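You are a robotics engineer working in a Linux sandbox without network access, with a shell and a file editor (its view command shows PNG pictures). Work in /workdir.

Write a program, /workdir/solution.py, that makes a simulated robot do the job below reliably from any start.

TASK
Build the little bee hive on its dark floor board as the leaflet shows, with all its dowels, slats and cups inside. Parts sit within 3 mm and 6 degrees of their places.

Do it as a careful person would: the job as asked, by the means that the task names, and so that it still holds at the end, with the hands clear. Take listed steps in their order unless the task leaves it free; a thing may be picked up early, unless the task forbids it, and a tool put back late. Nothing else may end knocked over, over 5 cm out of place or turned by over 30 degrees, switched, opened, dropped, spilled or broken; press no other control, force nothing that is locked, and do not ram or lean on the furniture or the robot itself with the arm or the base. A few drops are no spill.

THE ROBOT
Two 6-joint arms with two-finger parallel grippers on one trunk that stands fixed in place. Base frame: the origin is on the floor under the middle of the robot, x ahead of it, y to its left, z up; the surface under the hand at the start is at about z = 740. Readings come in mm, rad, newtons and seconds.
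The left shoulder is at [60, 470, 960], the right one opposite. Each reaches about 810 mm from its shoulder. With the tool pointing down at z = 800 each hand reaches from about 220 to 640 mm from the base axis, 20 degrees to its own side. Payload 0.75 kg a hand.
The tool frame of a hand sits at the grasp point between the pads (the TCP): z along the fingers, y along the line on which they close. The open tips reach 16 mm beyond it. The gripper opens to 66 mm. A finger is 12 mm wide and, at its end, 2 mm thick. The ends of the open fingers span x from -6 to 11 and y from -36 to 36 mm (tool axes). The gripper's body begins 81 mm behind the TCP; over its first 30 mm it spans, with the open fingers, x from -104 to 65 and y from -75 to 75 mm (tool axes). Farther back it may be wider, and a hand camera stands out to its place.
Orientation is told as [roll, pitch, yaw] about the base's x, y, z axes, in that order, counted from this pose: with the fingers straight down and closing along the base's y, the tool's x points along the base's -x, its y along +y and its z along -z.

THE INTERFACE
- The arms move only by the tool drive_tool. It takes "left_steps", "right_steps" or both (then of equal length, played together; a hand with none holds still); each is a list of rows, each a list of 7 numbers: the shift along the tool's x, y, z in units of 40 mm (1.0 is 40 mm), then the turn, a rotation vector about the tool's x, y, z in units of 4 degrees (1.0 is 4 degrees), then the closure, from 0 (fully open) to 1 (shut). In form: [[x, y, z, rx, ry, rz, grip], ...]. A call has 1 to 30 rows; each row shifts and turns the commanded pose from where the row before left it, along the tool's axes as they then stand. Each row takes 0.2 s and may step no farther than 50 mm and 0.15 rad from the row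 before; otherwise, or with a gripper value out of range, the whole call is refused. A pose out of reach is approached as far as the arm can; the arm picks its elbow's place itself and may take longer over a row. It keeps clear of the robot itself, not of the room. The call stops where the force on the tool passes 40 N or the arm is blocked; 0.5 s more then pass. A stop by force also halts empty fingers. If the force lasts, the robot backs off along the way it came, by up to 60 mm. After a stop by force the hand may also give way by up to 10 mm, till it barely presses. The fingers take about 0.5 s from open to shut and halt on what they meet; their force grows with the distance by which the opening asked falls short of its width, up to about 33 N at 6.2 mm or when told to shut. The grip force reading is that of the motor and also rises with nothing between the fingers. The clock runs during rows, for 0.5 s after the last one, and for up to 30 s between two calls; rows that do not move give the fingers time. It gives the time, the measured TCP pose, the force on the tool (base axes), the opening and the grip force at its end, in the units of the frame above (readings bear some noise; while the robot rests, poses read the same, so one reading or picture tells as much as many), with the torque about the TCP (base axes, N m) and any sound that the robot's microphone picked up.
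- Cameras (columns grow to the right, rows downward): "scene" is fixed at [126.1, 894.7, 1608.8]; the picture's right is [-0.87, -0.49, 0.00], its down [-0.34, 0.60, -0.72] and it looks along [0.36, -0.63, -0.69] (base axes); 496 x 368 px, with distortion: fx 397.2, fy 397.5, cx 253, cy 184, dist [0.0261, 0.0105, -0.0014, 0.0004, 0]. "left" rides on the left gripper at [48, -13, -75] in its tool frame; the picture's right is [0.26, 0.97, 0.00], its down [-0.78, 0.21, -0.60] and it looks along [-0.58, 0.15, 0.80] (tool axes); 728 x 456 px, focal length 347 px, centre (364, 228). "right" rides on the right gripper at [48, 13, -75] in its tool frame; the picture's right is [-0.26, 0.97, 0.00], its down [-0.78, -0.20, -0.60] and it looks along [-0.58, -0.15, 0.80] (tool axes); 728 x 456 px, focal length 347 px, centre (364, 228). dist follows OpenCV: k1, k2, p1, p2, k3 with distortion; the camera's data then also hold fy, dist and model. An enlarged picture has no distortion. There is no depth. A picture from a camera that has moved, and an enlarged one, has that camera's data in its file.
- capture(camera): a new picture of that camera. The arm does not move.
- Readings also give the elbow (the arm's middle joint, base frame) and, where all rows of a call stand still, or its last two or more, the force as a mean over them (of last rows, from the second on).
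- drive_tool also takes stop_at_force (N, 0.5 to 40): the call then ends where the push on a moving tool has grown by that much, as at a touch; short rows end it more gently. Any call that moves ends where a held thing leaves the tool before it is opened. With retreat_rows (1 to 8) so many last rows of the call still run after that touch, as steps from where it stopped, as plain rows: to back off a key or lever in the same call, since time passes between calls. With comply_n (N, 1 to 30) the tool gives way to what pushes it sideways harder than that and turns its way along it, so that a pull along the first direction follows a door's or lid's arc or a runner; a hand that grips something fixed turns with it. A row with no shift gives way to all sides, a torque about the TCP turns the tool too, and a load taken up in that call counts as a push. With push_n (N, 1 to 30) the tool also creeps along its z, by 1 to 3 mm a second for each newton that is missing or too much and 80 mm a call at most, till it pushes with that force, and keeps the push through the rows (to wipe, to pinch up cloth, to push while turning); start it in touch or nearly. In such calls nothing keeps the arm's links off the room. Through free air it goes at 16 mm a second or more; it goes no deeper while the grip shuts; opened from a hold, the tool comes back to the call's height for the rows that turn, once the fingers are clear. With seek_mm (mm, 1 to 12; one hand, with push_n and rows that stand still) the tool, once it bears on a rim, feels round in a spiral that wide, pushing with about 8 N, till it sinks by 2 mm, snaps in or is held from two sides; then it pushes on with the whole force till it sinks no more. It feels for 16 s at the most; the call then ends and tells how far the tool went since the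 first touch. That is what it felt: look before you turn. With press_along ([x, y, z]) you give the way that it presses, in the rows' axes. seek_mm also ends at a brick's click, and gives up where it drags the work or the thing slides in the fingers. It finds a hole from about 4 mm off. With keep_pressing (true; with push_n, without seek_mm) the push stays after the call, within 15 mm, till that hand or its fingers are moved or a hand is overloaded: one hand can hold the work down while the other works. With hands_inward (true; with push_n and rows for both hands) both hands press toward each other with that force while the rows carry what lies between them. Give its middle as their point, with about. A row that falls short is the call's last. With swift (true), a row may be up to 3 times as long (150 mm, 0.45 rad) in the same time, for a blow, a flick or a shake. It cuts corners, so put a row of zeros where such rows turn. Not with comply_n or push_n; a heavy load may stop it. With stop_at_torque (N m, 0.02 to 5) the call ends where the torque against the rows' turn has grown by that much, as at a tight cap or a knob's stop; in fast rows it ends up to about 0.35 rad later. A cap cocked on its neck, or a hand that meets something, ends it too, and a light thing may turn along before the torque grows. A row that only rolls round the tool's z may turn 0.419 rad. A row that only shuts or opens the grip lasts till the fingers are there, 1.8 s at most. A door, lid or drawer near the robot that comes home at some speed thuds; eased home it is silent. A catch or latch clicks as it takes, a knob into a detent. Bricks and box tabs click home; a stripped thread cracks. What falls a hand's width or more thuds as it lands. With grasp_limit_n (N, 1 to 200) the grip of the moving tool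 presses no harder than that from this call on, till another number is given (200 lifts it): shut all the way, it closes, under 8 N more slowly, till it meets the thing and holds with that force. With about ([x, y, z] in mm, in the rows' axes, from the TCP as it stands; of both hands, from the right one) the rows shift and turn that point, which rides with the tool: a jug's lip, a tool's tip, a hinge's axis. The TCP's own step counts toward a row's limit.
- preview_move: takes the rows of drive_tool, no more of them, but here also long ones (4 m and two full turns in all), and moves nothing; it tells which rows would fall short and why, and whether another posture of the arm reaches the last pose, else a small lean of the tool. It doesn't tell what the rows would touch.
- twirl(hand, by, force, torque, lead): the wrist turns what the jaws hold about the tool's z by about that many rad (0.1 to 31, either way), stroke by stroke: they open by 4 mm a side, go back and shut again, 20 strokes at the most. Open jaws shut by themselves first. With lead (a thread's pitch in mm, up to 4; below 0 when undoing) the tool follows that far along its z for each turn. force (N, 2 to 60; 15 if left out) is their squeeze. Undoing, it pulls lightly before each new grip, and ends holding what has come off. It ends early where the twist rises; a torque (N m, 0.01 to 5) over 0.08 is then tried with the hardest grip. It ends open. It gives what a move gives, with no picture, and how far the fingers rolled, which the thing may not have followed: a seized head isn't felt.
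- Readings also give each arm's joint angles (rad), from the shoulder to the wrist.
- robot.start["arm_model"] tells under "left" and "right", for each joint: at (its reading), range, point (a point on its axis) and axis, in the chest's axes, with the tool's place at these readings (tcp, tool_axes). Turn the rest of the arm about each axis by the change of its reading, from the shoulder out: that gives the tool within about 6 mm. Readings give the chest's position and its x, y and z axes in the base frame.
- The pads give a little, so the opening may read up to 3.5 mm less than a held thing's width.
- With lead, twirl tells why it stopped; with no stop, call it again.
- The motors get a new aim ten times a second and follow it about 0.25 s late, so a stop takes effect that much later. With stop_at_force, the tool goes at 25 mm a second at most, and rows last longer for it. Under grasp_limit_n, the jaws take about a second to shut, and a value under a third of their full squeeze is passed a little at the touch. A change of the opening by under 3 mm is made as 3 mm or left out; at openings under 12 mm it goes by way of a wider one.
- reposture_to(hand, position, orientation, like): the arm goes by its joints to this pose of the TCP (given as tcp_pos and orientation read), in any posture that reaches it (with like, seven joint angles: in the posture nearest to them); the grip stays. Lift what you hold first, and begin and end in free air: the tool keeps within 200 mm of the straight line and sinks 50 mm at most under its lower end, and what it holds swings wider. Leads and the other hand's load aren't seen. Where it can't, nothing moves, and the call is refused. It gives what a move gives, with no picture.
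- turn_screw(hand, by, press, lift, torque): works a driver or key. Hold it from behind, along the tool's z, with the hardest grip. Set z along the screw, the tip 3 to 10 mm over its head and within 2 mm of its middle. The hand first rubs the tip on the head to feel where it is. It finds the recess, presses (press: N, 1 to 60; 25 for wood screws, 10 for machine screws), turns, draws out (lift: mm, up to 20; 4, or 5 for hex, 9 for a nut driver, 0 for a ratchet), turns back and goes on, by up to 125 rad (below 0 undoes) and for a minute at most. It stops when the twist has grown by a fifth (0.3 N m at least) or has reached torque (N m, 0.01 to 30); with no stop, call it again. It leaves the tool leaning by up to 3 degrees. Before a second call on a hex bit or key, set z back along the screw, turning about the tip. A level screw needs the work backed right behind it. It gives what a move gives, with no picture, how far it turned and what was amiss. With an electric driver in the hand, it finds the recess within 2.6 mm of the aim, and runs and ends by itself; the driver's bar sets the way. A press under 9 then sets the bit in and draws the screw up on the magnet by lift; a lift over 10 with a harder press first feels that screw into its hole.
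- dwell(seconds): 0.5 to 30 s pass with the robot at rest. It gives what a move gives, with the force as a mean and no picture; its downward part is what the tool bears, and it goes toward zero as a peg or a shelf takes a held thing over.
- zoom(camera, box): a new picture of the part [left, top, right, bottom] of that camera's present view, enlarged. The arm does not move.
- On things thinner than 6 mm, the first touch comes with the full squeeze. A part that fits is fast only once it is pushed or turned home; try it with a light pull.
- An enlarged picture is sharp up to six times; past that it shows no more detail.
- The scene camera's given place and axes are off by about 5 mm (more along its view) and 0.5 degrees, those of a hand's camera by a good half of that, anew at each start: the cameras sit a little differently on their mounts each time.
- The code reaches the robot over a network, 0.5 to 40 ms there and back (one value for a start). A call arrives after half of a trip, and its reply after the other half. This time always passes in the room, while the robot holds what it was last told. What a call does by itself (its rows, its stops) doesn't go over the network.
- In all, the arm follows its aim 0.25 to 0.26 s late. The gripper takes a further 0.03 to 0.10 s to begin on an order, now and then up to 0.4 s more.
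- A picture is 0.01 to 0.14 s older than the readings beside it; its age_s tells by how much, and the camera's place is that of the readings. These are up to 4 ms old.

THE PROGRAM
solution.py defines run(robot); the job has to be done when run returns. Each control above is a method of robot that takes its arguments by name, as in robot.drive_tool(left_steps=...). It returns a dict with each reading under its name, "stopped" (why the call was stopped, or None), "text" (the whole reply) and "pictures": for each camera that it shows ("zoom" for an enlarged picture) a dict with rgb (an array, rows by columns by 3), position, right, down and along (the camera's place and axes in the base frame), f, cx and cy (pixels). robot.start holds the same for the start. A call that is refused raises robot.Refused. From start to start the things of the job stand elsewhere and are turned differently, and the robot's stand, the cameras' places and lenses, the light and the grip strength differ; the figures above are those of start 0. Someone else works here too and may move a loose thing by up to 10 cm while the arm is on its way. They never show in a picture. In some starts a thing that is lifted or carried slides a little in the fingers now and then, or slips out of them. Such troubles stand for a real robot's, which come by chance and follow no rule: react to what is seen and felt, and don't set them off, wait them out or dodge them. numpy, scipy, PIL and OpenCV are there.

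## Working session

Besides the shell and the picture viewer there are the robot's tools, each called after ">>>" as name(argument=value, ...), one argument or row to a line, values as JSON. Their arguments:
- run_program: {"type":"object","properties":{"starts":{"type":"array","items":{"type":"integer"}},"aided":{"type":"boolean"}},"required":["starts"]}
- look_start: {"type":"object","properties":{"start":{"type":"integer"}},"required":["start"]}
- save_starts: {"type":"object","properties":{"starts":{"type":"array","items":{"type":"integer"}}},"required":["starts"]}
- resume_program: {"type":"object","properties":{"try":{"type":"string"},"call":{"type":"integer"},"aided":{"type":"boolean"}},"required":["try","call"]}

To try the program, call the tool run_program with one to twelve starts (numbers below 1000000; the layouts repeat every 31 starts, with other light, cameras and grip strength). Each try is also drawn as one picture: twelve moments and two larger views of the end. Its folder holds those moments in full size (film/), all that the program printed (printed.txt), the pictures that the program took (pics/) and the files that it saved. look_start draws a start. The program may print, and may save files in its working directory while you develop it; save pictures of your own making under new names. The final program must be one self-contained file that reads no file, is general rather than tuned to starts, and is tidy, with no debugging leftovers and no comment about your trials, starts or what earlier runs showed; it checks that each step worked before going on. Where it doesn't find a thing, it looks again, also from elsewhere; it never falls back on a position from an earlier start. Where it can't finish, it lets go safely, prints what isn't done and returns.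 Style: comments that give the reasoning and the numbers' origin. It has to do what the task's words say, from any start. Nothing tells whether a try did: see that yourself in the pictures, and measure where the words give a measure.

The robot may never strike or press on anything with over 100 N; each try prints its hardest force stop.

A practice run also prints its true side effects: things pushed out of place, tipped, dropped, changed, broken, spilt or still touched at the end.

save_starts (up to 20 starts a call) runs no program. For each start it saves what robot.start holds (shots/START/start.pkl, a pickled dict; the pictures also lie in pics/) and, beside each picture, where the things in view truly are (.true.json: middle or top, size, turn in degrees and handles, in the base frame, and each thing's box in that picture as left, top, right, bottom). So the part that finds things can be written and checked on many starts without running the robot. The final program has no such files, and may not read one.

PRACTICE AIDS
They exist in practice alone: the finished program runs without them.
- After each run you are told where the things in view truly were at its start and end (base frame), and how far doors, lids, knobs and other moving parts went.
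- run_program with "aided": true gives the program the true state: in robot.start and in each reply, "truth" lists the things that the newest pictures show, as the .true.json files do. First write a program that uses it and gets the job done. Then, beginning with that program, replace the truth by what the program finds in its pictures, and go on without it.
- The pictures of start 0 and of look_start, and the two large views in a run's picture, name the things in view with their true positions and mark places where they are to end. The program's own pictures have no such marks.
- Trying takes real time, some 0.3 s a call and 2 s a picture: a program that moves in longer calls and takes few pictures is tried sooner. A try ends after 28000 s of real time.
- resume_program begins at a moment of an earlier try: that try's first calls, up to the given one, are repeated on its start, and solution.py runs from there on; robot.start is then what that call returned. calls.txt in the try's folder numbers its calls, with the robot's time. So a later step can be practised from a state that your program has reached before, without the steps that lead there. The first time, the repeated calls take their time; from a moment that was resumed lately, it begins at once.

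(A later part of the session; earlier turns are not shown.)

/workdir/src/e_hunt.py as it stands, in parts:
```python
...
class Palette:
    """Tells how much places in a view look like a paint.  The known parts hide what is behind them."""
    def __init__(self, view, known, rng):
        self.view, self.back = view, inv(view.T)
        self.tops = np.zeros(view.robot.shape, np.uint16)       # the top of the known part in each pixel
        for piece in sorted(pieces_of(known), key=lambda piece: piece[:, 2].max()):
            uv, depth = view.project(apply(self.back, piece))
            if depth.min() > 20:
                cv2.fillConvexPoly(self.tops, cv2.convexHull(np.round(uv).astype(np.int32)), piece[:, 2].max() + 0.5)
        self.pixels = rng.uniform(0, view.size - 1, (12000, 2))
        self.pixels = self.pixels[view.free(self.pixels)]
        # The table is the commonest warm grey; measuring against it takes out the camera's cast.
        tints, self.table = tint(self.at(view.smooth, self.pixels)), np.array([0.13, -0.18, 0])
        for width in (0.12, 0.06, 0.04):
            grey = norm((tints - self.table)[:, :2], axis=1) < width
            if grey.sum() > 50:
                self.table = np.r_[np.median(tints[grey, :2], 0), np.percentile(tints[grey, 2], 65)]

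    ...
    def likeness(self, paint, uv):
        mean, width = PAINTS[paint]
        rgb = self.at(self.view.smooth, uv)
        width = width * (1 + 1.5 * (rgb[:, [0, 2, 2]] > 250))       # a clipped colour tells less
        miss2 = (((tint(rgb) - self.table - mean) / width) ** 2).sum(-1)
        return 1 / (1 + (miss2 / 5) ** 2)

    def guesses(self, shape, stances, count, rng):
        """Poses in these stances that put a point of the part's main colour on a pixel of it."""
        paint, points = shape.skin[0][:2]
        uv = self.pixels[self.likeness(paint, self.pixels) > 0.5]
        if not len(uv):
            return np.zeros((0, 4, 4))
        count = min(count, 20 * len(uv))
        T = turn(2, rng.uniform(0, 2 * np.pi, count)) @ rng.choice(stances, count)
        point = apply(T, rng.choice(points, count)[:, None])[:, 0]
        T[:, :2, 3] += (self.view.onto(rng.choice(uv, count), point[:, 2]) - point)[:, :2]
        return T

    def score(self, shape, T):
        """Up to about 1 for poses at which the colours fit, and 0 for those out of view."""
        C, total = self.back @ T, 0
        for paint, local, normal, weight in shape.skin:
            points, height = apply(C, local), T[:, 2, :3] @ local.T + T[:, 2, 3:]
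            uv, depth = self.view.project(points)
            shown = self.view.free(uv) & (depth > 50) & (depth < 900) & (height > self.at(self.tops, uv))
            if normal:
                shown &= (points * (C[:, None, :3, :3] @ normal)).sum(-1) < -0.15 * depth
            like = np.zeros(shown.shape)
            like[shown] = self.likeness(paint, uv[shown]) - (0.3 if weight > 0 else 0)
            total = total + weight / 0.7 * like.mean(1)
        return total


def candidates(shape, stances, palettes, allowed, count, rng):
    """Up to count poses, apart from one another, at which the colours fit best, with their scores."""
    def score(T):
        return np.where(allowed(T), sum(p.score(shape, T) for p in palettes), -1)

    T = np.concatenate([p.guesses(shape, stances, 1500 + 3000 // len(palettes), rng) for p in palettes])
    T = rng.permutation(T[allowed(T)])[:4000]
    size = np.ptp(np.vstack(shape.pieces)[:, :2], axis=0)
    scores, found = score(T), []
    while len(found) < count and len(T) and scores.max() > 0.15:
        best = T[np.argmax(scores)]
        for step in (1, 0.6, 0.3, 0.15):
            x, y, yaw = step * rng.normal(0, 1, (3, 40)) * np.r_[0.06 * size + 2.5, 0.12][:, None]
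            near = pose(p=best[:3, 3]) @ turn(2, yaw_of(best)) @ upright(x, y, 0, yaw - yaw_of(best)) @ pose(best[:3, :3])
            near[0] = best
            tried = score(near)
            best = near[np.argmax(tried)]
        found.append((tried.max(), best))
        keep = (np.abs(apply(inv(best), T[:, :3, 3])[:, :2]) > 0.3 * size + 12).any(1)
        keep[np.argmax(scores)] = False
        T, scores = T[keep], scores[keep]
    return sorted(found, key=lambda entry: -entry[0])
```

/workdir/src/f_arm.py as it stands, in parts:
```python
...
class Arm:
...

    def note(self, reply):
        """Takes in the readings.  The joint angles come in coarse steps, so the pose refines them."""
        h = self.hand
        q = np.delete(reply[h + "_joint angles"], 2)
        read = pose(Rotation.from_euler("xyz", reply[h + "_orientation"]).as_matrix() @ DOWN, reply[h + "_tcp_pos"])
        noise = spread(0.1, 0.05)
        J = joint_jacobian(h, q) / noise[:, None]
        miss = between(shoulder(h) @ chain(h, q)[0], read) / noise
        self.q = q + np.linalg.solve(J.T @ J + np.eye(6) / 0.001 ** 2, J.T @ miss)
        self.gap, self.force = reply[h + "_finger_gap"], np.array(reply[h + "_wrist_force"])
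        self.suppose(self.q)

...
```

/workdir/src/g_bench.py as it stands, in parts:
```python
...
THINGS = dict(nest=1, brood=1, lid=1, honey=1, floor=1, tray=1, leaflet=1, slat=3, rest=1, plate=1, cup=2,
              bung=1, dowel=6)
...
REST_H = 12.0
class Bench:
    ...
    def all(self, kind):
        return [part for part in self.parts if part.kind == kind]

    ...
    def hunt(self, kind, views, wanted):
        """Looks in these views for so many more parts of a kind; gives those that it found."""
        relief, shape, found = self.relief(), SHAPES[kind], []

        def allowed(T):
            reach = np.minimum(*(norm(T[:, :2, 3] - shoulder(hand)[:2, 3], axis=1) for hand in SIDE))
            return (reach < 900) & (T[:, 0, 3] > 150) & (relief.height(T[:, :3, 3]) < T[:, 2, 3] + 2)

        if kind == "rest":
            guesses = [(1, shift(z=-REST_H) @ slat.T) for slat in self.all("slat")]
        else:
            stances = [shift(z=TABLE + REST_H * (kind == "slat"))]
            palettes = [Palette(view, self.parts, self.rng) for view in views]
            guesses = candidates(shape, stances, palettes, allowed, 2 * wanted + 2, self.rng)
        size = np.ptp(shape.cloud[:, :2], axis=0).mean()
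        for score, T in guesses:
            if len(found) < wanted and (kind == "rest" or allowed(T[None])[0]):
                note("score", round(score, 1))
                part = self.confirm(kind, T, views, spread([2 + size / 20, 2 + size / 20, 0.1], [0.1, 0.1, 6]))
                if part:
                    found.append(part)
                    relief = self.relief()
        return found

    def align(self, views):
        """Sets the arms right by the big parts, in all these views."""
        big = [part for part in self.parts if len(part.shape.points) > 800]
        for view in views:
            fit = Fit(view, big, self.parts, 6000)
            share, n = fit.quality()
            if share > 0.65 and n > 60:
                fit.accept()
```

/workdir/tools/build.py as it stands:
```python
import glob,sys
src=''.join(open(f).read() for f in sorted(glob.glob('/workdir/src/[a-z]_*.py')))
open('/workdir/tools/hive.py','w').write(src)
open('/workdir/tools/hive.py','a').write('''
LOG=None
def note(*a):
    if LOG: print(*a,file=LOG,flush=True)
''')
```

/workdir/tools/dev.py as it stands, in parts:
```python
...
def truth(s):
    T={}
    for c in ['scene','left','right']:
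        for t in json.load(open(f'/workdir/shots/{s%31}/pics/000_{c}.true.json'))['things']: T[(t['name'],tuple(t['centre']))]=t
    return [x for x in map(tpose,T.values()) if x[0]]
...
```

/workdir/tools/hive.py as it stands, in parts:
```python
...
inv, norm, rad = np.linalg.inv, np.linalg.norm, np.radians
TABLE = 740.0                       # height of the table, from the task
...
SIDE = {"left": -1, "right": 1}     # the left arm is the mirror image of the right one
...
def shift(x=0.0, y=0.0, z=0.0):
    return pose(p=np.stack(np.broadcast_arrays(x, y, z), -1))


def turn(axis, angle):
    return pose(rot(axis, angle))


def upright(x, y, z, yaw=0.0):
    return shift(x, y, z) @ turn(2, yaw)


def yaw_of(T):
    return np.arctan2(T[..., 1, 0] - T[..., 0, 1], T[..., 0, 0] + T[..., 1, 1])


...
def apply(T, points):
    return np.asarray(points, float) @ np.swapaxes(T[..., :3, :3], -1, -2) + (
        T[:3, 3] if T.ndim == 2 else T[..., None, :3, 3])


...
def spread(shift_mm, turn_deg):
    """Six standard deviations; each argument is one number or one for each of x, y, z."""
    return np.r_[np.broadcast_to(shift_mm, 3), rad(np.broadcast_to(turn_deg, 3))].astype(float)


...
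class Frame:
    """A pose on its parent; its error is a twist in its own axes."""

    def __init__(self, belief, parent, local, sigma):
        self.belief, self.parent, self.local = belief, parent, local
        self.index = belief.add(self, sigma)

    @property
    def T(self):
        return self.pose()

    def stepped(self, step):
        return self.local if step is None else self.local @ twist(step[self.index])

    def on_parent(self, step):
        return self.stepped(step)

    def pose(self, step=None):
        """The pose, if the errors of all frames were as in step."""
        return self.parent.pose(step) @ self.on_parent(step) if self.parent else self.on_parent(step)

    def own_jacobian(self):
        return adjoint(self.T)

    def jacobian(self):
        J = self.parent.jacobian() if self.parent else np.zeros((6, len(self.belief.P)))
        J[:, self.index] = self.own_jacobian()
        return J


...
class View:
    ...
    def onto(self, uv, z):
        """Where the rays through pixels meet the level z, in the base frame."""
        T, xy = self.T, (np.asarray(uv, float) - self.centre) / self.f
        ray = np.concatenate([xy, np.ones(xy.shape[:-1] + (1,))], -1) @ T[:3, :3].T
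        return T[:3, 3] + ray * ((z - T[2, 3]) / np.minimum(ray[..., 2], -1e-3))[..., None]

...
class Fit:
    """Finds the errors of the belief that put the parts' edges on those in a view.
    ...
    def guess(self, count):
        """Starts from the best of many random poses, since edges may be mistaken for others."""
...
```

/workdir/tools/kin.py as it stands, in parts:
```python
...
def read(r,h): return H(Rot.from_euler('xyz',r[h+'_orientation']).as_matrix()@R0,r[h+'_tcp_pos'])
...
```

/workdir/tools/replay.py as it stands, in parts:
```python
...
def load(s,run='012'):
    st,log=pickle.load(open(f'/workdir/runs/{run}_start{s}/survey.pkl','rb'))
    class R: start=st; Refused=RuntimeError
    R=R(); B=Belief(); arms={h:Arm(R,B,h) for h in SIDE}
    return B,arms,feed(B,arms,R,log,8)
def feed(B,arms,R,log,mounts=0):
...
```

>>> run_program(
  starts=[0,1,2,3,5,7,8,9,10,11,13,14],
)

```text
start 0: the program ran to its end; ended at 61 s after 68 calls; force stops 0; side effects: none; picture: runs/013_start0/film.png
truly, at the start (base frame, mm): nest box middle [560.0, 358.0, 770.0], turned -83.0 degrees; brood box middle [562.0, 583.0, 765.0], turned 46.0 degrees; honey box middle [553.0, -85.0, 762.0], turned -94.0 degrees; hive lid middle [664.0, -291.0, 759.0], turned 109.0 degrees; hive dowel middle [295.0, 409.0, 755.0], turned 66.0 degrees; hive dowel middle [354.0, 120.0, 755.0], turned -124.0 degrees; hive dowel middle [282.0, 331.0, 755.0], turned 144.0 degrees; hive dowel middle [328.0, 192.0, 755.0], turned 146.0 degrees; hive dowel middle [673.0, 140.0, 755.0], turned 144.0 degrees; hive dowel middle [423.0, 298.0, 755.0], turned -6.0 degrees; entrance plate middle [350.0, 462.0, 765.0], turned 173.0 degrees; bamboo slat middle [368.0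, -52.0, 756.0], turned -93.0 degrees; bamboo slat middle [366.0, -93.0, 756.0], turned -93.0 degrees; bamboo slat middle [364.0, -134.0, 756.0], turned -93.0 degrees; feeder cup middle [438.0, -220.0, 753.0], turned -124.0 degrees; feeder cup middle [343.0, -224.0, 753.0], turned 143.0 degrees
truly, at the end (base frame, mm): nest box middle [560.0, 358.0, 770.0], turned -83.0 degrees; brood box middle [562.0, 583.0, 765.0], turned 46.0 degrees; honey box middle [553.0, -85.0, 762.0], turned -94.0 degrees; hive lid middle [664.0, -291.0, 759.0], turned 109.0 degrees; hive dowel middle [295.0, 409.0, 755.0], turned 66.0 degrees; hive dowel middle [354.0, 120.0, 755.0], turned -124.0 degrees; hive dowel middle [282.0, 331.0, 755.0], turned 144.0 degrees; hive dowel middle [673.0, 140.0, 755.0], turned 144.0 degrees; hive dowel middle [423.0, 298.0, 755.0], turned -6.0 degrees; entrance plate middle [350.0, 462.0, 765.0], turned 173.0 degrees; bamboo slat middle [368.0, -52.0, 756.0], turned -93.0 degrees; bamboo slat middle [366.0, -93.0, 756.0], turned -93.0 degrees; bamboo slat middle [364.0, -134.0, 756.0], turned -93.0 degrees; feeder cup middle [438.0, -220.0, 753.0], turned -124.0 degrees; feeder cup middle [343.0, -224.0, 753.0], turned 143.0 degrees; vent bung middle [414.0, 529.0, 754.0], turned 51.0 degrees

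start 1: the program ran to its end; ended at 59 s after 68 calls; force stops 0; side effects: none; picture: runs/013_start1/film.png
truly, at the start (base frame, mm): nest box middle [526.0, 340.0, 770.0], turned -5.0 degrees; brood box middle [468.0, 590.0, 765.0], turned 87.0 degrees; honey box middle [600.0, -99.0, 762.0], turned -87.0 degrees; hive lid middle [648.0, -305.0, 759.0], turned -77.0 degrees; hive dowel middle [361.0, 204.0, 755.0], turned -99.0 degrees; hive dowel middle [532.0, 473.0, 755.0], turned -110.0 degrees; hive dowel middle [294.0, 185.0, 755.0], turned -33.0 degrees; hive dowel middle [345.0, 501.0, 755.0], turned -19.0 degrees; hive dowel middle [345.0, 441.0, 755.0], turned 40.0 degrees; hive dowel middle [290.0, 97.0, 755.0], turned 30.0 degrees; entrance plate middle [281.0, 359.0, 765.0], turned 62.0 degrees; bamboo slat middle [386.0, -58.0, 756.0], turned -97.0 degrees; bamboo slat middle [381.0, -99.0, 756.0], turned -97.0 degrees; bamboo slat middle [376.0, -140.0, 756.0], turned -97.0 degrees; feeder cup middle [439.0, -286.0, 753.0], turned 139.0 degrees; feeder cup middle [272.0, -158.0, 753.0], turned -18.0 degrees
truly, at the end (base frame, mm): nest box middle [526.0, 340.0, 770.0], turned -5.0 degrees; brood box middle [468.0, 590.0, 765.0], turned 87.0 degrees; honey box middle [600.0, -99.0, 762.0], turned -87.0 degrees; hive lid middle [648.0, -305.0, 759.0], turned -77.0 degrees; hive dowel middle [361.0, 204.0, 755.0], turned -99.0 degrees; hive dowel middle [532.0, 473.0, 755.0], turned -110.0 degrees; hive dowel middle [294.0, 185.0, 755.0], turned -33.0 degrees; hive dowel middle [345.0, 501.0, 755.0], turned -19.0 degrees; hive dowel middle [345.0, 441.0, 755.0], turned 40.0 degrees; hive dowel middle [290.0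, 97.0, 755.0], turned 30.0 degrees; entrance plate middle [281.0, 359.0, 765.0], turned 62.0 degrees; bamboo slat middle [386.0, -58.0, 756.0], turned -97.0 degrees; bamboo slat middle [381.0, -99.0, 756.0], turned -97.0 degrees; bamboo slat middle [376.0, -140.0, 756.0], turned -97.0 degrees; feeder cup middle [439.0, -286.0, 753.0], turned 139.0 degrees; feeder cup middle [272.0, -158.0, 753.0], turned -18.0 degrees

start 2: the program ran to its end; ended at 60 s after 68 calls; force stops 0; side effects: none; picture: runs/013_start2/film.png
truly, at the start (base frame, mm): nest box middle [562.0, 387.0, 770.0], turned -5.0 degrees; brood box middle [520.0, 643.0, 765.0], turned 94.0 degrees; honey box middle [582.0, -92.0, 762.0], turned -102.0 degrees; hive lid middle [625.0, -333.0, 759.0], turned -80.0 degrees; hive dowel middle [367.0, 570.0, 755.0], turned -20.0 degrees; hive dowel middle [300.0, 358.0, 755.0], turned 68.0 degrees; hive dowel middle [311.0, 469.0, 755.0], turned 119.0 degrees; hive dowel middle [365.0, 38.0, 755.0], turned 133.0 degrees; hive dowel middle [310.0, 135.0, 755.0], turned 134.0 degrees; hive dowel middle [379.0, 495.0, 755.0], turned 150.0 degrees; entrance plate middle [286.0, 255.0, 765.0], turned -141.0 degrees; bamboo slat middle [347.0, -70.0, 756.0], turned -71.0 degrees; bamboo slat middle [361.0, -109.0, 756.0], turned -71.0 degrees; bamboo slat middle [375.0, -148.0, 756.0], turned -71.0 degrees; feeder cup middle [335.0, -260.0, 753.0], turned -74.0 degrees; feeder cup middle [395.0, -256.0, 753.0], turned 86.0 degrees
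truly, at the end (base frame, mm): nest box middle [562.0, 387.0, 770.0], turned -5.0 degrees; brood box middle [520.0, 643.0, 765.0], turned 94.0 degrees; honey box middle [582.0, -92.0, 762.0], turned -102.0 degrees; hive lid middle [625.0, -333.0, 759.0], turned -80.0 degrees; hive dowel middle [367.0, 570.0, 755.0], turned -20.0 degrees; hive dowel middle [300.0, 358.0, 755.0], turned 68.0 degrees; hive dowel middle [311.0, 469.0, 755.0], turned 119.0 degrees; hive dowel middle [365.0, 38.0, 755.0], turned 133.0 degrees; hive dowel middle [310.0, 135.0, 755.0], turned 134.0 degrees; hive dowel middle [379.0, 495.0, 755.0], turned 150.0 degrees; entrance plate middle [286.0, 255.0, 765.0], turned -141.0 degrees; bamboo slat middle [347.0, -70.0, 756.0], turned -71.0 degrees; bamboo slat middle [361.0, -109.0, 756.0], turned -71.0 degrees; bamboo slat middle [375.0, -148.0, 756.0], turned -71.0 degrees; feeder cup middle [335.0, -260.0, 753.0], turned -74.0 degrees; feeder cup middle [395.0, -256.0, 753.0], turned 86.0 degrees

start 3: the program ran to its end; ended at 61 s after 68 calls; force stops 0; side effects: none; picture: runs/013_start3/film.png
truly, at the start (base frame, mm): nest box middle [611.0, 231.0, 770.0], turned -5.0 degrees; brood box middle [569.0, 453.0, 765.0], turned 158.0 degrees; honey box middle [582.0, -189.0, 762.0], turned -94.0 degrees; hive lid middle [626.0, -421.0, 759.0], turned -67.0 degrees; hive dowel middle [327.0, 342.0, 755.0], turned -167.0 degrees; hive dowel middle [357.0, 340.0, 755.0], turned 132.0 degrees; hive dowel middle [413.0, 98.0, 755.0], turned 21.0 degrees; hive dowel middle [425.0, 424.0, 755.0], turned 41.0 degrees; hive dowel middle [336.0, 261.0, 755.0], turned 129.0 degrees; hive dowel middle [311.0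, -75.0, 755.0], turned 179.0 degrees; entrance plate middle [410.0, 353.0, 765.0], turned 0.0 degrees; bamboo slat middle [408.0, -149.0, 756.0], turned -105.0 degrees; bamboo slat middle [397.0, -188.0, 756.0], turned -105.0 degrees; bamboo slat middle [386.0, -228.0, 756.0], turned -105.0 degrees; feeder cup middle [461.0, -415.0, 753.0], turned 97.0 degrees; feeder cup middle [465.0, -319.0, 753.0], turned 55.0 degrees
truly, at the end (base frame, mm): nest box middle [611.0, 231.0, 770.0], turned -5.0 degrees; brood box middle [569.0, 453.0, 765.0], turned 158.0 degrees; honey box middle [582.0, -189.0, 762.0], turned -94.0 degrees; hive lid middle [626.0, -421.0, 759.0], turned -67.0 degrees; hive dowel middle [327.0, 342.0, 755.0], turned -167.0 degrees; hive dowel middle [357.0, 340.0, 755.0], turned 132.0 degrees; hive dowel middle [413.0, 98.0, 755.0], turned 21.0 degrees; hive dowel middle [425.0, 424.0, 755.0], turned 41.0 degrees; hive dowel middle [336.0, 261.0, 755.0], turned 129.0 degrees; hive dowel middle [311.0, -75.0, 755.0], turned 179.0 degrees; entrance plate middle [410.0, 353.0, 765.0], turned 0.0 degrees; bamboo slat middle [408.0, -149.0, 756.0], turned -105.0 degrees; bamboo slat middle [397.0, -188.0, 756.0], turned -105.0 degrees; bamboo slat middle [386.0, -228.0, 756.0], turned -105.0 degrees; feeder cup middle [461.0, -415.0, 753.0], turned 97.0 degrees; feeder cup middle [465.0, -319.0, 753.0], turned 55.0 degrees

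start 5: the program ran to its end; ended at 60 s after 68 calls; force stops 0; side effects: none; picture: runs/013_start5/film.png
truly, at the start (base frame, mm): nest box middle [544.0, 314.0, 770.0], turned -84.0 degrees; brood box middle [482.0, 540.0, 765.0], turned 97.0 degrees; honey box middle [582.0, -154.0, 762.0], turned -63.0 degrees; hive lid middle [575.0, -394.0, 759.0], turned 41.0 degrees; hive dowel middle [296.0, 250.0, 755.0], turned -111.0 degrees; hive dowel middle [357.0, 153.0, 755.0], turned -26.0 degrees; hive dowel middle [322.0, 92.0, 755.0], turned -106.0 degrees; hive dowel middle [466.0, 200.0, 755.0], turned -75.0 degrees; hive dowel middle [288.0, 188.0, 755.0], turned -121.0 degrees; hive dowel middle [302.0, 136.0, 755.0], turned -135.0 degrees; entrance plate middle [324.0, 415.0, 765.0], turned -90.0 degrees; bamboo slat middle [357.0, -94.0, 756.0], turned -65.0 degrees; bamboo slat middle [374.0, -131.0, 756.0], turned -65.0 degrees; bamboo slat middle [392.0, -169.0, 756.0], turned -65.0 degrees; feeder cup middle [423.0, -294.0, 753.0], turned -117.0 degrees; feeder cup middle [348.0, -259.0, 753.0], turned -90.0 degrees
truly, at the end (base frame, mm): nest box middle [544.0, 314.0, 770.0], turned -84.0 degrees; brood box middle [482.0, 540.0, 765.0], turned 97.0 degrees; honey box middle [582.0, -154.0, 762.0], turned -63.0 degrees; hive lid middle [575.0, -394.0, 759.0], turned 41.0 degrees; hive dowel middle [296.0, 250.0, 755.0], turned -111.0 degrees; hive dowel middle [357.0, 153.0, 755.0], turned -26.0 degrees; hive dowel middle [322.0, 92.0, 755.0], turned -106.0 degrees; hive dowel middle [466.0, 200.0, 755.0], turned -75.0 degrees; hive dowel middle [288.0, 188.0, 755.0], turned -121.0 degrees; hive dowel middle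 [302.0, 136.0, 755.0], turned -135.0 degrees; entrance plate middle [324.0, 415.0, 765.0], turned -90.0 degrees; bamboo slat middle [357.0, -94.0, 756.0], turned -65.0 degrees; bamboo slat middle [374.0, -131.0, 756.0], turned -65.0 degrees; bamboo slat middle [392.0, -169.0, 756.0], turned -65.0 degrees; feeder cup middle [423.0, -294.0, 753.0], turned -117.0 degrees; feeder cup middle [348.0, -259.0, 753.0], turned -90.0 degrees

start 7: the program ran to its end; ended at 61 s after 68 calls; force stops 0; side effects: none; picture: runs/013_start7/film.png
truly, at the start (base frame, mm): nest box middle [635.0, 286.0, 770.0], turned 168.0 degrees; brood box middle [519.0, 529.0, 765.0], turned -149.0 degrees; honey box middle [593.0, -166.0, 762.0], turned -6.0 degrees; hive lid middle [567.0, -438.0, 759.0], turned 68.0 degrees; hive dowel middle [351.0, 323.0, 755.0], turned 85.0 degrees; hive dowel middle [345.0, 385.0, 755.0], turned -141.0 degrees; hive dowel middle [322.0, 526.0, 755.0], turned -135.0 degrees; hive dowel middle [408.0, 152.0, 755.0], turned 142.0 degrees; hive dowel middle [391.0, 53.0, 755.0], turned -105.0 degrees; hive dowel middle [503.0, 244.0, 755.0], turned 158.0 degrees; entrance plate middle [338.0, 68.0, 765.0], turned 53.0 degrees; bamboo slat middle [405.0, -79.0, 756.0], turned -90.0 degrees; bamboo slat middle [405.0, -120.0, 756.0], turned -90.0 degrees; bamboo slat middle [405.0, -162.0, 756.0], turned -90.0 degrees; feeder cup middle [420.0, -324.0, 753.0], turned 59.0 degrees; feeder cup middle [421.0, -261.0, 753.0], turned 94.0 degrees
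truly, at the end (base frame, mm): nest box middle [635.0, 286.0, 770.0], turned 168.0 degrees; brood box middle [519.0, 529.0, 765.0], turned -149.0 degrees; honey box middle [593.0, -166.0, 762.0], turned -6.0 degrees; hive lid middle [567.0, -438.0, 759.0], turned 68.0 degrees; hive dowel middle [351.0, 323.0, 755.0], turned 85.0 degrees; hive dowel middle [345.0, 385.0, 755.0], turned -141.0 degrees; hive dowel middle [322.0, 526.0, 755.0], turned -135.0 degrees; hive dowel middle [503.0, 244.0, 755.0], turned 158.0 degrees; feeder cup middle [420.0, -324.0, 753.0], turned 59.0 degrees; feeder cup middle [421.0, -261.0, 753.0], turned 94.0 degrees; vent bung middle [491.0, 367.0, 754.0], turned -116.0 degrees

start 8: the program ran to its end; ended at 60 s after 68 calls; force stops 0; side effects: none; picture: runs/013_start8/film.png
truly, at the start (base frame, mm): nest box middle [570.0, 463.0, 770.0], turned 132.0 degrees; brood box middle [527.0, 742.0, 765.0], turned -100.0 degrees; honey box middle [577.0, -2.0, 762.0], turned 69.0 degrees; hive lid middle [637.0, -242.0, 759.0], turned -37.0 degrees; hive dowel middle [283.0, 613.0, 755.0], turned -109.0 degrees; hive dowel middle [619.0, 610.0, 755.0], turned 80.0 degrees; hive dowel middle [303.0, 418.0, 755.0], turned -173.0 degrees; hive dowel middle [354.0, 193.0, 755.0], turned 178.0 degrees; hive dowel middle [326.0, 311.0, 755.0], turned -166.0 degrees; hive dowel middle [302.0, 564.0, 755.0], turned 9.0 degrees; entrance plate middle [341.0, 245.0, 765.0], turned 97.0 degrees; bamboo slat middle [362.0, 42.0, 756.0], turned -87.0 degrees; bamboo slat middle [364.0, 1.0, 756.0], turned -87.0 degrees; bamboo slat middle [366.0, -41.0, 756.0], turned -87.0 degrees; feeder cup middle [287.0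, -102.0, 753.0], turned -150.0 degrees; feeder cup middle [444.0, -182.0, 753.0], turned 43.0 degrees
truly, at the end (base frame, mm): nest box middle [570.0, 463.0, 770.0], turned 132.0 degrees; brood box middle [527.0, 742.0, 765.0], turned -100.0 degrees; honey box middle [577.0, -2.0, 762.0], turned 69.0 degrees; hive lid middle [637.0, -242.0, 759.0], turned -37.0 degrees; hive dowel middle [283.0, 613.0, 755.0], turned -109.0 degrees; hive dowel middle [619.0, 610.0, 755.0], turned 80.0 degrees; hive dowel middle [303.0, 418.0, 755.0], turned -173.0 degrees; hive dowel middle [354.0, 193.0, 755.0], turned 178.0 degrees; hive dowel middle [326.0, 311.0, 755.0], turned -166.0 degrees; hive dowel middle [302.0, 564.0, 755.0], turned 9.0 degrees; entrance plate middle [341.0, 245.0, 765.0], turned 97.0 degrees; bamboo slat middle [362.0, 42.0, 756.0], turned -87.0 degrees; bamboo slat middle [364.0, 1.0, 756.0], turned -87.0 degrees; bamboo slat middle [366.0, -41.0, 756.0], turned -87.0 degrees; feeder cup middle [287.0, -102.0, 753.0], turned -150.0 degrees; feeder cup middle [444.0, -182.0, 753.0], turned 43.0 degrees

start 9: the program ran to its end; ended at 60 s after 68 calls; force stops 0; side effects: none; picture: runs/013_start9/film.png
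truly, at the start (base frame, mm): nest box middle [601.0, 338.0, 770.0], turned -83.0 degrees; brood box middle [531.0, 589.0, 765.0], turned 35.0 degrees; honey box middle [596.0, -128.0, 762.0], turned -88.0 degrees; hive lid middle [584.0, -365.0, 759.0], turned 30.0 degrees; hive dowel middle [453.0, 438.0, 755.0], turned 34.0 degrees; hive dowel middle [301.0, 267.0, 755.0], turned 83.0 degrees; hive dowel middle [276.0, 384.0, 755.0], turned -75.0 degrees; hive dowel middle [301.0, 233.0, 755.0], turned -140.0 degrees; hive dowel middle [641.0, 104.0, 755.0], turned -52.0 degrees; entrance plate middle [283.0, 106.0, 765.0], turned 127.0 degrees; bamboo slat middle [326.0, -34.0, 756.0], turned -90.0 degrees; bamboo slat middle [326.0, -75.0, 756.0], turned -90.0 degrees; bamboo slat middle [327.0, -117.0, 756.0], turned -90.0 degrees; feeder cup middle [310.0, -176.0, 753.0], turned 71.0 degrees; feeder cup middle [345.0, -274.0, 753.0], turned -81.0 degrees; vent bung middle [354.0, 135.0, 754.0], turned -130.0 degrees
truly, at the end (base frame, mm): nest box middle [601.0, 338.0, 770.0], turned -83.0 degrees; brood box middle [531.0, 589.0, 765.0], turned 35.0 degrees; honey box middle [596.0, -128.0, 762.0], turned -88.0 degrees; hive lid middle [584.0, -365.0, 759.0], turned 30.0 degrees; hive dowel middle [453.0, 438.0, 755.0], turned 34.0 degrees; hive dowel middle [276.0, 384.0, 755.0], turned -75.0 degrees; hive dowel middle [641.0, 104.0, 755.0], turned -52.0 degrees; bamboo slat middle [326.0, -34.0, 756.0], turned -90.0 degrees; bamboo slat middle [326.0, -75.0, 756.0], turned -90.0 degrees; bamboo slat middle [327.0, -117.0, 756.0], turned -90.0 degrees; feeder cup middle [345.0, -274.0, 753.0], turned -81.0 degrees

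start 10: the program ran to its end; ended at 61 s after 68 calls; force stops 0; side effects: none; picture: runs/013_start10/film.png
truly, at the start (base frame, mm): nest box middle [686.0, 355.0, 770.0], turned 87.0 degrees; brood box middle [603.0, 601.0, 765.0], turned -170.0 degrees; honey box middle [701.0, -116.0, 762.0], turned 3.0 degrees; hive lid middle [627.0, -368.0, 759.0], turned -124.0 degrees; hive dowel middle [393.0, 477.0, 755.0], turned 79.0 degrees; hive dowel middle [447.0, 525.0, 755.0], turned 70.0 degrees; hive dowel middle [547.0, 255.0, 755.0], turned 14.0 degrees; hive dowel middle [383.0, 391.0, 755.0], turned 72.0 degrees; hive dowel middle [556.0, 315.0, 755.0], turned 163.0 degrees; hive dowel middle [422.0, 112.0, 755.0], turned -137.0 degrees; entrance plate middle [532.0, 437.0, 765.0], turned -117.0 degrees; bamboo slat middle [504.0, -41.0, 756.0], turned -74.0 degrees; bamboo slat middle [515.0, -80.0, 756.0], turned -74.0 degrees; bamboo slat middle [527.0, -120.0, 756.0], turned -74.0 degrees; feeder cup middle [478.0, -239.0, 753.0], turned 98.0 degrees; feeder cup middle [404.0, -191.0, 753.0], turned -161.0 degrees
truly, at the end (base frame, mm): nest box middle [686.0, 355.0, 770.0], turned 87.0 degrees; brood box middle [603.0, 601.0, 765.0], turned -170.0 degrees; honey box middle [701.0, -116.0, 762.0], turned 3.0 degrees; hive lid middle [627.0, -368.0, 759.0], turned -124.0 degrees; hive dowel middle [393.0, 477.0, 755.0], turned 79.0 degrees; hive dowel middle [447.0, 525.0, 755.0], turned 70.0 degrees; hive dowel middle [547.0, 255.0, 755.0], turned 14.0 degrees; hive dowel middle [383.0, 391.0, 755.0], turned 72.0 degrees; hive dowel middle [556.0, 315.0, 755.0], turned 163.0 degrees; hive dowel middle [422.0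, 112.0, 755.0], turned -137.0 degrees; entrance plate middle [532.0, 437.0, 765.0], turned -117.0 degrees; bamboo slat middle [504.0, -41.0, 756.0], turned -74.0 degrees; bamboo slat middle [515.0, -80.0, 756.0], turned -74.0 degrees; bamboo slat middle [527.0, -120.0, 756.0], turned -74.0 degrees; feeder cup middle [478.0, -239.0, 753.0], turned 98.0 degrees; feeder cup middle [404.0, -191.0, 753.0], turned -161.0 degrees

start 11: the program ran to its end; ended at 62 s after 68 calls; force stops 0; side effects: none; picture: runs/013_start11/film.png
truly, at the start (base frame, mm): nest box middle [579.0, 261.0, 770.0], turned -173.0 degrees; brood box middle [555.0, 483.0, 765.0], turned 169.0 degrees; honey box middle [578.0, -190.0, 762.0], turned 99.0 degrees; hive lid middle [618.0, -478.0, 759.0], turned 124.0 degrees; hive dowel middle [396.0, 396.0, 755.0], turned -25.0 degrees; hive dowel middle [391.0, 342.0, 755.0], turned 172.0 degrees; hive dowel middle [274.0, 406.0, 755.0], turned 80.0 degrees; hive dowel middle [428.0, 372.0, 755.0], turned -14.0 degrees; hive dowel middle [437.0, 212.0, 755.0], turned -141.0 degrees; hive dowel middle [324.0, 75.0, 755.0], turned -142.0 degrees; entrance plate middle [393.0, 444.0, 765.0], turned 1.0 degrees; bamboo slat middle [367.0, -148.0, 756.0], turned -84.0 degrees; bamboo slat middle [372.0, -189.0, 756.0], turned -84.0 degrees; bamboo slat middle [376.0, -230.0, 756.0], turned -84.0 degrees; feeder cup middle [300.0, 23.0, 753.0], turned -96.0 degrees; feeder cup middle [481.0, -316.0, 753.0], turned -120.0 degrees
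truly, at the end (base frame, mm): nest box middle [579.0, 261.0, 770.0], turned -173.0 degrees; brood box middle [555.0, 483.0, 765.0], turned 169.0 degrees; honey box middle [578.0, -190.0, 762.0], turned 99.0 degrees; hive lid middle [618.0, -478.0, 759.0], turned 124.0 degrees; hive dowel middle [396.0, 396.0, 755.0], turned -25.0 degrees; hive dowel middle [391.0, 342.0, 755.0], turned 172.0 degrees; hive dowel middle [274.0, 406.0, 755.0], turned 80.0 degrees; hive dowel middle [428.0, 372.0, 755.0], turned -14.0 degrees; hive dowel middle [324.0, 75.0, 755.0], turned -142.0 degrees; entrance plate middle [393.0, 444.0, 765.0], turned 1.0 degrees; bamboo slat middle [367.0, -148.0, 756.0], turned -84.0 degrees; bamboo slat middle [372.0, -189.0, 756.0], turned -84.0 degrees; bamboo slat middle [376.0, -230.0, 756.0], turned -84.0 degrees; feeder cup middle [300.0, 23.0, 753.0], turned -96.0 degrees; vent bung middle [275.0, 285.0, 754.0], turned -30.0 degrees

start 13: the program ran to its end; ended at 60 s after 68 calls; force stops 0; side effects: none; picture: runs/013_start13/film.png
truly, at the start (base frame, mm): nest box middle [598.0, 237.0, 770.0], turned -87.0 degrees; brood box middle [498.0, 522.0, 765.0], turned 111.0 degrees; honey box middle [561.0, -207.0, 762.0], turned 77.0 degrees; hive lid middle [509.0, -465.0, 759.0], turned -135.0 degrees; hive dowel middle [342.0, 90.0, 755.0], turned 15.0 degrees; hive dowel middle [300.0, 66.0, 755.0], turned -102.0 degrees; hive dowel middle [357.0, 440.0, 755.0], turned -9.0 degrees; hive dowel middle [338.0, 395.0, 755.0], turned -101.0 degrees; hive dowel middle [358.0, -66.0, 755.0], turned 39.0 degrees; hive dowel middle [431.0, 372.0, 755.0], turned 85.0 degrees; entrance plate middle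 [286.0, 233.0, 765.0], turned -35.0 degrees; bamboo slat middle [350.0, -130.0, 756.0], turned -94.0 degrees; bamboo slat middle [347.0, -172.0, 756.0], turned -94.0 degrees; bamboo slat middle [344.0, -213.0, 756.0], turned -94.0 degrees; feeder cup middle [283.0, -370.0, 753.0], turned 88.0 degrees; feeder cup middle [345.0, 38.0, 753.0], turned -128.0 degrees
truly, at the end (base frame, mm): nest box middle [598.0, 237.0, 770.0], turned -87.0 degrees; brood box middle [498.0, 522.0, 765.0], turned 111.0 degrees; honey box middle [561.0, -207.0, 762.0], turned 77.0 degrees; hive lid middle [509.0, -465.0, 759.0], turned -135.0 degrees; hive dowel middle [357.0, 440.0, 755.0], turned -9.0 degrees; hive dowel middle [338.0, 395.0, 755.0], turned -101.0 degrees; hive dowel middle [431.0, 372.0, 755.0], turned 85.0 degrees; entrance plate middle [286.0, 233.0, 765.0], turned -35.0 degrees; bamboo slat middle [350.0, -130.0, 756.0], turned -94.0 degrees; bamboo slat middle [347.0, -172.0, 756.0], turned -94.0 degrees; bamboo slat middle [344.0, -213.0, 756.0], turned -94.0 degrees; feeder cup middle [283.0, -370.0, 753.0], turned 88.0 degrees; vent bung middle [439.0, 334.0, 754.0], turned -85.0 degrees

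start 14: the program ran to its end; ended at 61 s after 68 calls; force stops 0; side effects: none; picture: runs/013_start14/film.png
truly, at the start (base frame, mm): nest box middle [612.0, 330.0, 770.0], turned -91.0 degrees; brood box middle [515.0, 593.0, 765.0], turned -66.0 degrees; honey box middle [676.0, -154.0, 762.0], turned -75.0 degrees; hive lid middle [552.0, -460.0, 759.0], turned -80.0 degrees; hive dowel middle [328.0, 76.0, 755.0], turned -25.0 degrees; hive dowel middle [569.0, 226.0, 755.0], turned -4.0 degrees; hive dowel middle [432.0, 431.0, 755.0], turned -55.0 degrees; hive dowel middle [507.0, 215.0, 755.0], turned 64.0 degrees; hive dowel middle [315.0, 447.0, 755.0], turned 170.0 degrees; hive dowel middle [417.0, 29.0, 755.0], turned 142.0 degrees; entrance plate middle [332.0, 320.0, 765.0], turned 47.0 degrees; bamboo slat middle [490.0, -134.0, 756.0], turned -104.0 degrees; bamboo slat middle [480.0, -174.0, 756.0], turned -104.0 degrees; bamboo slat middle [470.0, -214.0, 756.0], turned -104.0 degrees; feeder cup middle [330.0, -322.0, 753.0], turned 135.0 degrees; feeder cup middle [355.0, -267.0, 753.0], turned 0.0 degrees
truly, at the end (base frame, mm): nest box middle [612.0, 330.0, 770.0], turned -91.0 degrees; brood box middle [515.0, 593.0, 765.0], turned -66.0 degrees; honey box middle [676.0, -154.0, 762.0], turned -75.0 degrees; hive lid middle [552.0, -460.0, 759.0], turned -80.0 degrees; hive dowel middle [328.0, 76.0, 755.0], turned -25.0 degrees; hive dowel middle [432.0, 431.0, 755.0], turned -55.0 degrees; hive dowel middle [315.0, 447.0, 755.0], turned 170.0 degrees; entrance plate middle [332.0, 320.0, 765.0], turned 47.0 degrees; bamboo slat middle [490.0, -134.0, 756.0], turned -104.0 degrees; bamboo slat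 middle [480.0, -174.0, 756.0], turned -104.0 degrees; bamboo slat middle [470.0, -214.0, 756.0], turned -104.0 degrees; feeder cup middle [330.0, -322.0, 753.0], turned 135.0 degrees; feeder cup middle [355.0, -267.0, 753.0], turned 0.0 degrees; vent bung middle [392.0, 149.0, 754.0], turned 63.0 degrees
```

```bash
df -h /workdir | tail -1; du -sh /workdir/runs
```

```text
/dev/vda        252G  3.2G   78G   4% /
1.7G	/workdir/runs
```

```bash
cd /workdir; python3 - <<'E'
s=open('src/e_hunt.py').read()
a=s.index('    def guesses('); b=s.index('    def score(')
s=s[:a]+'''    def guesses(self, shape, stances, allowed, count, rng):
        """The best of many poses that put a point of the part's main colour on a pixel of it."""
        paint, points = shape.skin[0][:2]
        uv = self.pixels[self.likeness(paint, self.pixels) > 0.5]
        uv = rng.permutation(np.repeat(uv, 12, axis=0))[:2500]
        T = turn(2, rng.uniform(0, 2 * np.pi, len(uv))) @ rng.choice(stances, len(uv))
        point = apply(T, rng.choice(points, len(uv))[:, None])[:, 0]
        T[:, :2, 3] += (self.view.onto(uv, point[:, 2]) - point)[:, :2]
        T = T[allowed(T)]
        return T[np.argsort(-self.score(shape, T))[:count]]

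'''+s[b:]
s=s.replace('''    T = np.concatenate([p.guesses(shape, stances, 1500 + 3000 // len(palettes), rng) for p in palettes])
    T = rng.permutation(T[allowed(T)])[:4000]
''','''    T = np.concatenate([p.guesses(shape, stances, allowed, 100 + 400 // len(palettes), rng) for p in palettes])
''')
s=s.replace("(12000, 2)","(20000, 2)")
open('src/e_hunt.py','w').write(s)
s=open('src/g_bench.py').read()
s=s.replace('''        if kind == "rest":
            guesses = [(1, shift(z=-REST_H) @ slat.T) for slat in self.all("slat")]
        else:
            stances = [shift(z=TABLE + REST_H * (kind == "slat"))]
            palettes = [Palette(view, self.parts, self.rng) for view in views]
            guesses = candidates(shape, stances, palettes, allowed, 2 * wanted + 2, self.rng)
''','''        stances = [shift(z=TABLE + REST_H * (kind == "slat"))]
        palettes = [Palette(view, self.parts, self.rng) for view in views]
        if kind == "rest":
            slats = np.array([slat.T for slat in self.all("slat")])
            guesses = [(1, upright(*slats[:, :2, 3].mean(0), TABLE, yaw_of(slats[0])))]
        elif views[0].arm.aligned:
            guesses = candidates(shape, stances, palettes, allowed, 2 * wanted + 2, self.rng)
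        else:       # as yet the views don't agree with one another: each makes its own guess
            guesses = sorted((guess for p in palettes for guess in candidates(shape, stances, [p], allowed, 1, self.rng)),
                             key=lambda guess: -guess[0])[:4]
''')
s=s.replace('''        for view in views:
            fit = Fit(view, big, self.parts, 6000)''','''        for view in views if big else ():
            fit = Fit(view, big, self.parts, 6000)''')
s=s.replace('''        size = np.ptp(shape.cloud[:, :2], axis=0).mean()
''','''        size = np.ptp(shape.cloud[:, :2], axis=0).mean()
        off = 2 + size / 20 + 15 * (not views[0].arm.aligned)
''').replace("spread([2 + size / 20, 2 + size / 20, 0.1], [0.1, 0.1, 6])","spread([off, off, 0.1], [0.1, 0.1, 2 if kind == 'rest' else 6])")
open('src/g_bench.py','w').write(s)
s=open('src/f_arm.py').read()
s=s.replace('''    def note(self, reply):''','''    @property
    def aligned(self):
        """Whether pictures have told how far the wrist's readings are off."""
        return self.belief.P[self.links.index, self.links.index].diagonal().max() < rad(1) ** 2

    def note(self, reply):''')
open('src/f_arm.py','w').write(s)
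E
python3 tools/build.py
cat > tools/survey_test.py <<'E'
import sys; sys.path.insert(0,'/workdir/tools')
from replay import *
for s in map(int,sys.argv[1:]):
    st,log=pickle.load(open(f'/workdir/runs/{"013" if s not in (4,6,15) else "012"}_start{s}/survey.pkl','rb'))
    class R: start=st; Refused=RuntimeError
    R=R(); b=Bench(R); views=feed(b.belief,b.arms,R,log,8); hv.LOG=open(f'/tmp/h{s}.log','w'); t=time.time()
    for arm in b.arms.values():
        own=[v for v in views if v.arm is arm]
        for kind in ('nest','brood','honey','lid')[::-SIDE[arm.hand]]:
            if not arm.aligned and not b.all(kind): b.hunt(kind,own,1); b.align(own)
    for kind,n in THINGS.items():
        if n>len(b.all(kind)): got=b.hunt(kind,views,n-len(b.all(kind)))
        if kind=='floor': b.align(views)
    tr=truth(s); o=[]
    d=np.median([p.T[:2,3]-T[:2,3] for p in b.parts for k,T in tr if k==p.kind and THINGS[k]==1],0)
    for p in b.parts:
        c=[T for k,T in tr if k==p.kind]
        if c:
            T=min(c,key=lambda T:norm(T[:2,3]-p.T[:2,3])); m={'lid':180,'slat':180}.get(p.kind,360); e=norm(p.T[:2,3]-T[:2,3]-d); a=0 if p.kind in('dowel','cup','bung') else (np.degrees(yaw_of(p.T)-yaw_of(T))+m/2)%m-m/2
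            if e>5 or abs(a)>2: o.append('BAD %s@%.0f,%.0f %.0f/%.1f'%(p.kind[:2],*p.T[:2,3],e,a))
        elif p.kind!='tray': o.append('%s@%.0f,%.0f/%.0f'%(p.kind[:2],*(p.T[:2,3]-d),np.degrees(yaw_of(p.T))))
    print(s,'%.0fs'%(time.time()-t),len(b.parts),d.round(),' '.join(o),flush=True)
    pickle.dump([(p.kind,p.T) for p in b.parts],open(f'/workdir/shots/layout{s}.pkl','wb'))
E
(python3 tools/survey_test.py 0 1 2 3 4 5 6 7 & python3 tools/survey_test.py 8 9 10 11 13 14 15; wait) 2>&1 | sort -n
```

```text
0 18s 21 [-1. -1.] fl@499,120/-0 le@730,472/-2 re@363,-92/177 bu@415,530/-154
1 18s 21 [-8. -8.] BAD li@631,-316 9/-0.8 BAD ho@585,-109 7/-1.1 fl@497,119/-1 le@733,319/-7 BAD sl@361,-148 7/-0.6 BAD sl@367,-107 6/-0.9 re@376,-100/-8 BAD cu@427,-289 6/0.0 BAD cu@257,-164 7/0.0 bu@291,419/129 BAD do@283,182 6/0.0 BAD do@323,-76 171/0.0 BAD do@277,93 6/0.0
2 18s 21 [1. 1.] fl@500,120/0 le@698,476/-5 re@362,-109/-161 bu@442,398/-41
3 19s 21 [-5. -2.] fl@550,20/-0 le@729,413/-2 re@397,-189/165 bu@348,437/9
4 17s 21 [ 3. -2.] fl@550,-30/-0 le@764,308/-7 re@440,-236/31 bu@395,299/74
5 18s 21 [3. 3.] fl@500,69/-0 le@719,396/1 re@374,-132/-155 bu@370,394/68
6 16s 21 [ 1. -9.] BAD li@556,-234 9/-0.6 fl@498,221/-1 le@730,461/-5 BAD sl@327,-43 6/-1.1 re@343,4/155 BAD cu@391,-250 9/0.0 bu@305,255/-95
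7 18s 21 [ 1. -2.] fl@551,70/-0 le@794,359/-0 re@405,-120/-0 bu@493,368/85
8 19s 21 [ 1. -5.] fl@500,220/-0 le@728,522/-6 re@363,1/3 bu@360,631/175
9 18s 21 [0. 6.] fl@500,120/0 le@746,411/-0 re@328,-76/1 BAD do@288,56 183/0.0
10 19s 21 [3. 0.] fl@600,120/-0 le@839,390/4 re@513,-81/-164 bu@483,469/178
11 19s 21 [-3. -2.] BAD li@610,-481 5/0.1 fl@498,20/-0 le@700,261/-2 re@368,-188/6 bu@274,287/-13
13 18s 21 [ 4. -9.] BAD li@501,-474 12/-0.7 BAD br@508,513 6/-0.8 BAD ho@558,-218 7/-1.2 fl@496,20/-1 le@731,371/-3 BAD sl@348,-137 6/-1.1 BAD sl@344,-178 7/-1.1 BAD sl@341,-220 8/-1.0 re@340,-169/-5 BAD pl@294,235 5/-1.5 BAD cu@345,33 6/0.0 BAD cu@277,-376 11/0.0 bu@441,336/-74 BAD do@343,84 5/0.0 BAD do@356,-73 7/0.0 BAD do@301,62 6/0.0
14 19s 21 [ 4. -4.] BAD li@551,-464 5/-0.8 fl@549,70/-0 le@799,403/1 re@477,-174/166 bu@391,150/34
15 16s 21 [-1. -3.] fl@550,-30/-0 le@767,313/10 re@410,-274/5 bu@351,318/127
```

```bash
cd /workdir; grep -A100 'confirm bung' /tmp/h1.log | tr '\n' '|' | sed 's/confirm//g'; echo; for k in dowel cup bung plate slat rest; do echo $k $(cat /tmp/h?.log /tmp/h??.log | awk -v k=$k '$1=="score"{s=$2} $2==k{print s"/"$(NF-1)}' | sort -n | head -22); done; for k in nest brood honey lid floor tray leaflet; do echo $k $(cat /tmp/h?.log /tmp/h??.log | awk -v k=$k '$2==k && $NF>=0{print $(NF-1)"/"$NF}' | sort -n | head -22); done
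```

```text
 bung 0 [281. 412.] [281. 411.] 0.84 0|score 4.6| dowel 0 [349. 196.] [350. 198.] 0.87 0|score 4.1| dowel 0 [284. 182.] [283. 182.] 0.87 0|score 3.6| dowel 0 [320. -76.] [323. -77.] 0.59 0|score 3.4| dowel 0 [279.  94.] [276.  93.] 0.78 0|score 3.3| dowel 0 [ 315. -116.] [ 316. -116.] 0.53 0|score 3.2| dowel 0 [340. 494.] [338. 493.] 0.61 0|score 2.7| dowel 0 [335. 437.] [336. 436.] 0.88 0|
dowel 2.2/0.69 2.4/0.81 2.4/0.84 2.5/0.86 2.6/0.61 2.7/0.84 2.7/0.88 2.8/0.4 2.8/0.77 2.9/0.73 3.1/0.46 3.1/0.66 3.1/0.79 3.1/0.81 3.1/0.86 3.2/0.61 3.2/0.75 3.2/0.78 3.2/0.79 3.2/0.86 3.3/0.53 3.3/0.73
cup 1.6/0.73 1.8/0.83 2.4/0.74 2.6/0.75 2.7/0.75 3.0/0.7 3.0/0.8 3.1/0.73 3.2/0.71 3.2/0.76 3.2/0.81 3.4/0.76 3.5/0.78 3.7/0.77 3.9/0.6 3.9/0.73 3.9/0.77 4.1/0.67 4.1/0.67 4.2/0.57 4.3/0.75 4.4/0.68
bung 3.6/0.88 3.6/0.91 3.7/0.84 3.8/0.86 4.3/0.9 4.9/0.85 5.1/0.85 5.5/0.87 5.5/0.9 5.6/0.91 6.0/0.86 6.2/0.85 6.3/0.84 7.3/0.87 7.7/0.82
plate 2.4/0.77 2.4/0.84 2.9/0.58 2.9/0.72 2.9/0.78 2.9/0.85 3.3/0.69 3.3/0.7 3.3/0.84 3.3/0.85 3.4/0.69 3.4/0.84 3.6/0.72 3.6/0.82 4.0/0.68 4.0/0.81 4.3/0.68 4.3/0.75 4.6/0.64 4.6/0.69 4.6/0.72 4.6/0.82
slat 2.9/0.65 3.0/0.7 3.1/0.72 3.9/0.71 3.9/0.73 3.9/0.85 4.0/0.77 4.0/0.83 4.0/0.84 4.2/0.78 4.4/0.72 4.4/0.81 4.5/0.71 4.5/0.8 4.7/0.84 4.8/0.8 4.8/0.88 4.9/0.87 5.0/0.85 5.0/0.89 5.0/0.89 5.1/0.74
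rest 1/0.8 1/0.8 1/0.81 1/0.82 1/0.83 1/0.83 1/0.83 1/0.83 1/0.84 1/0.84 1/0.84 1/0.84 1/0.85 1/0.85 1/0.87
nest 0.79/27 0.82/53 0.84/26 0.85/62 0.86/30 0.87/41 0.9/36 0.9/81 0.91/105 0.91/88 0.92/20 0.92/97 0.94/25 0.94/36 0.97/24
brood 0.87/20 0.88/21 0.89/26 0.89/27 0.9/30 0.9/36 0.91/30 0.92/26 0.92/40 0.93/32 0.94/41 0.95/22 0.95/31 0.95/47 0.96/42
honey 0.87/60 0.88/37 0.88/64 0.89/67 0.89/69 0.89/77 0.9/61 0.9/76 0.91/47 0.91/65 0.91/81 0.92/75 0.93/41 0.93/50 0.93/78
lid 0.84/223 0.86/148 0.86/174 0.87/156 0.87/159 0.87/168 0.87/191 0.88/186 0.88/193 0.88/199 0.89/177 0.89/192 0.91/179 0.92/197 0.92/223
floor 0.86/26 0.87/24 0.88/38 0.9/29 0.92/31 0.92/41 0.92/42 0.92/46 0.93/36 0.93/38 0.93/44 0.94/38 0.94/39 0.94/42 0.94/45
tray 0.74/78 0.79/116 0.79/99 0.8/115 0.82/135 0.84/140 0.87/132 0.87/145 0.88/160 0.88/165 0.89/141 0.89/141 0.9/154 0.9/163 0.91/180
leaflet 0.92/0 0.93/0 0.93/0 0.93/0 0.94/0 0.94/0 0.94/0 0.94/0 0.95/0 0.96/0 0.96/0 0.96/0 0.96/0 0.97/0 0.98/0
```

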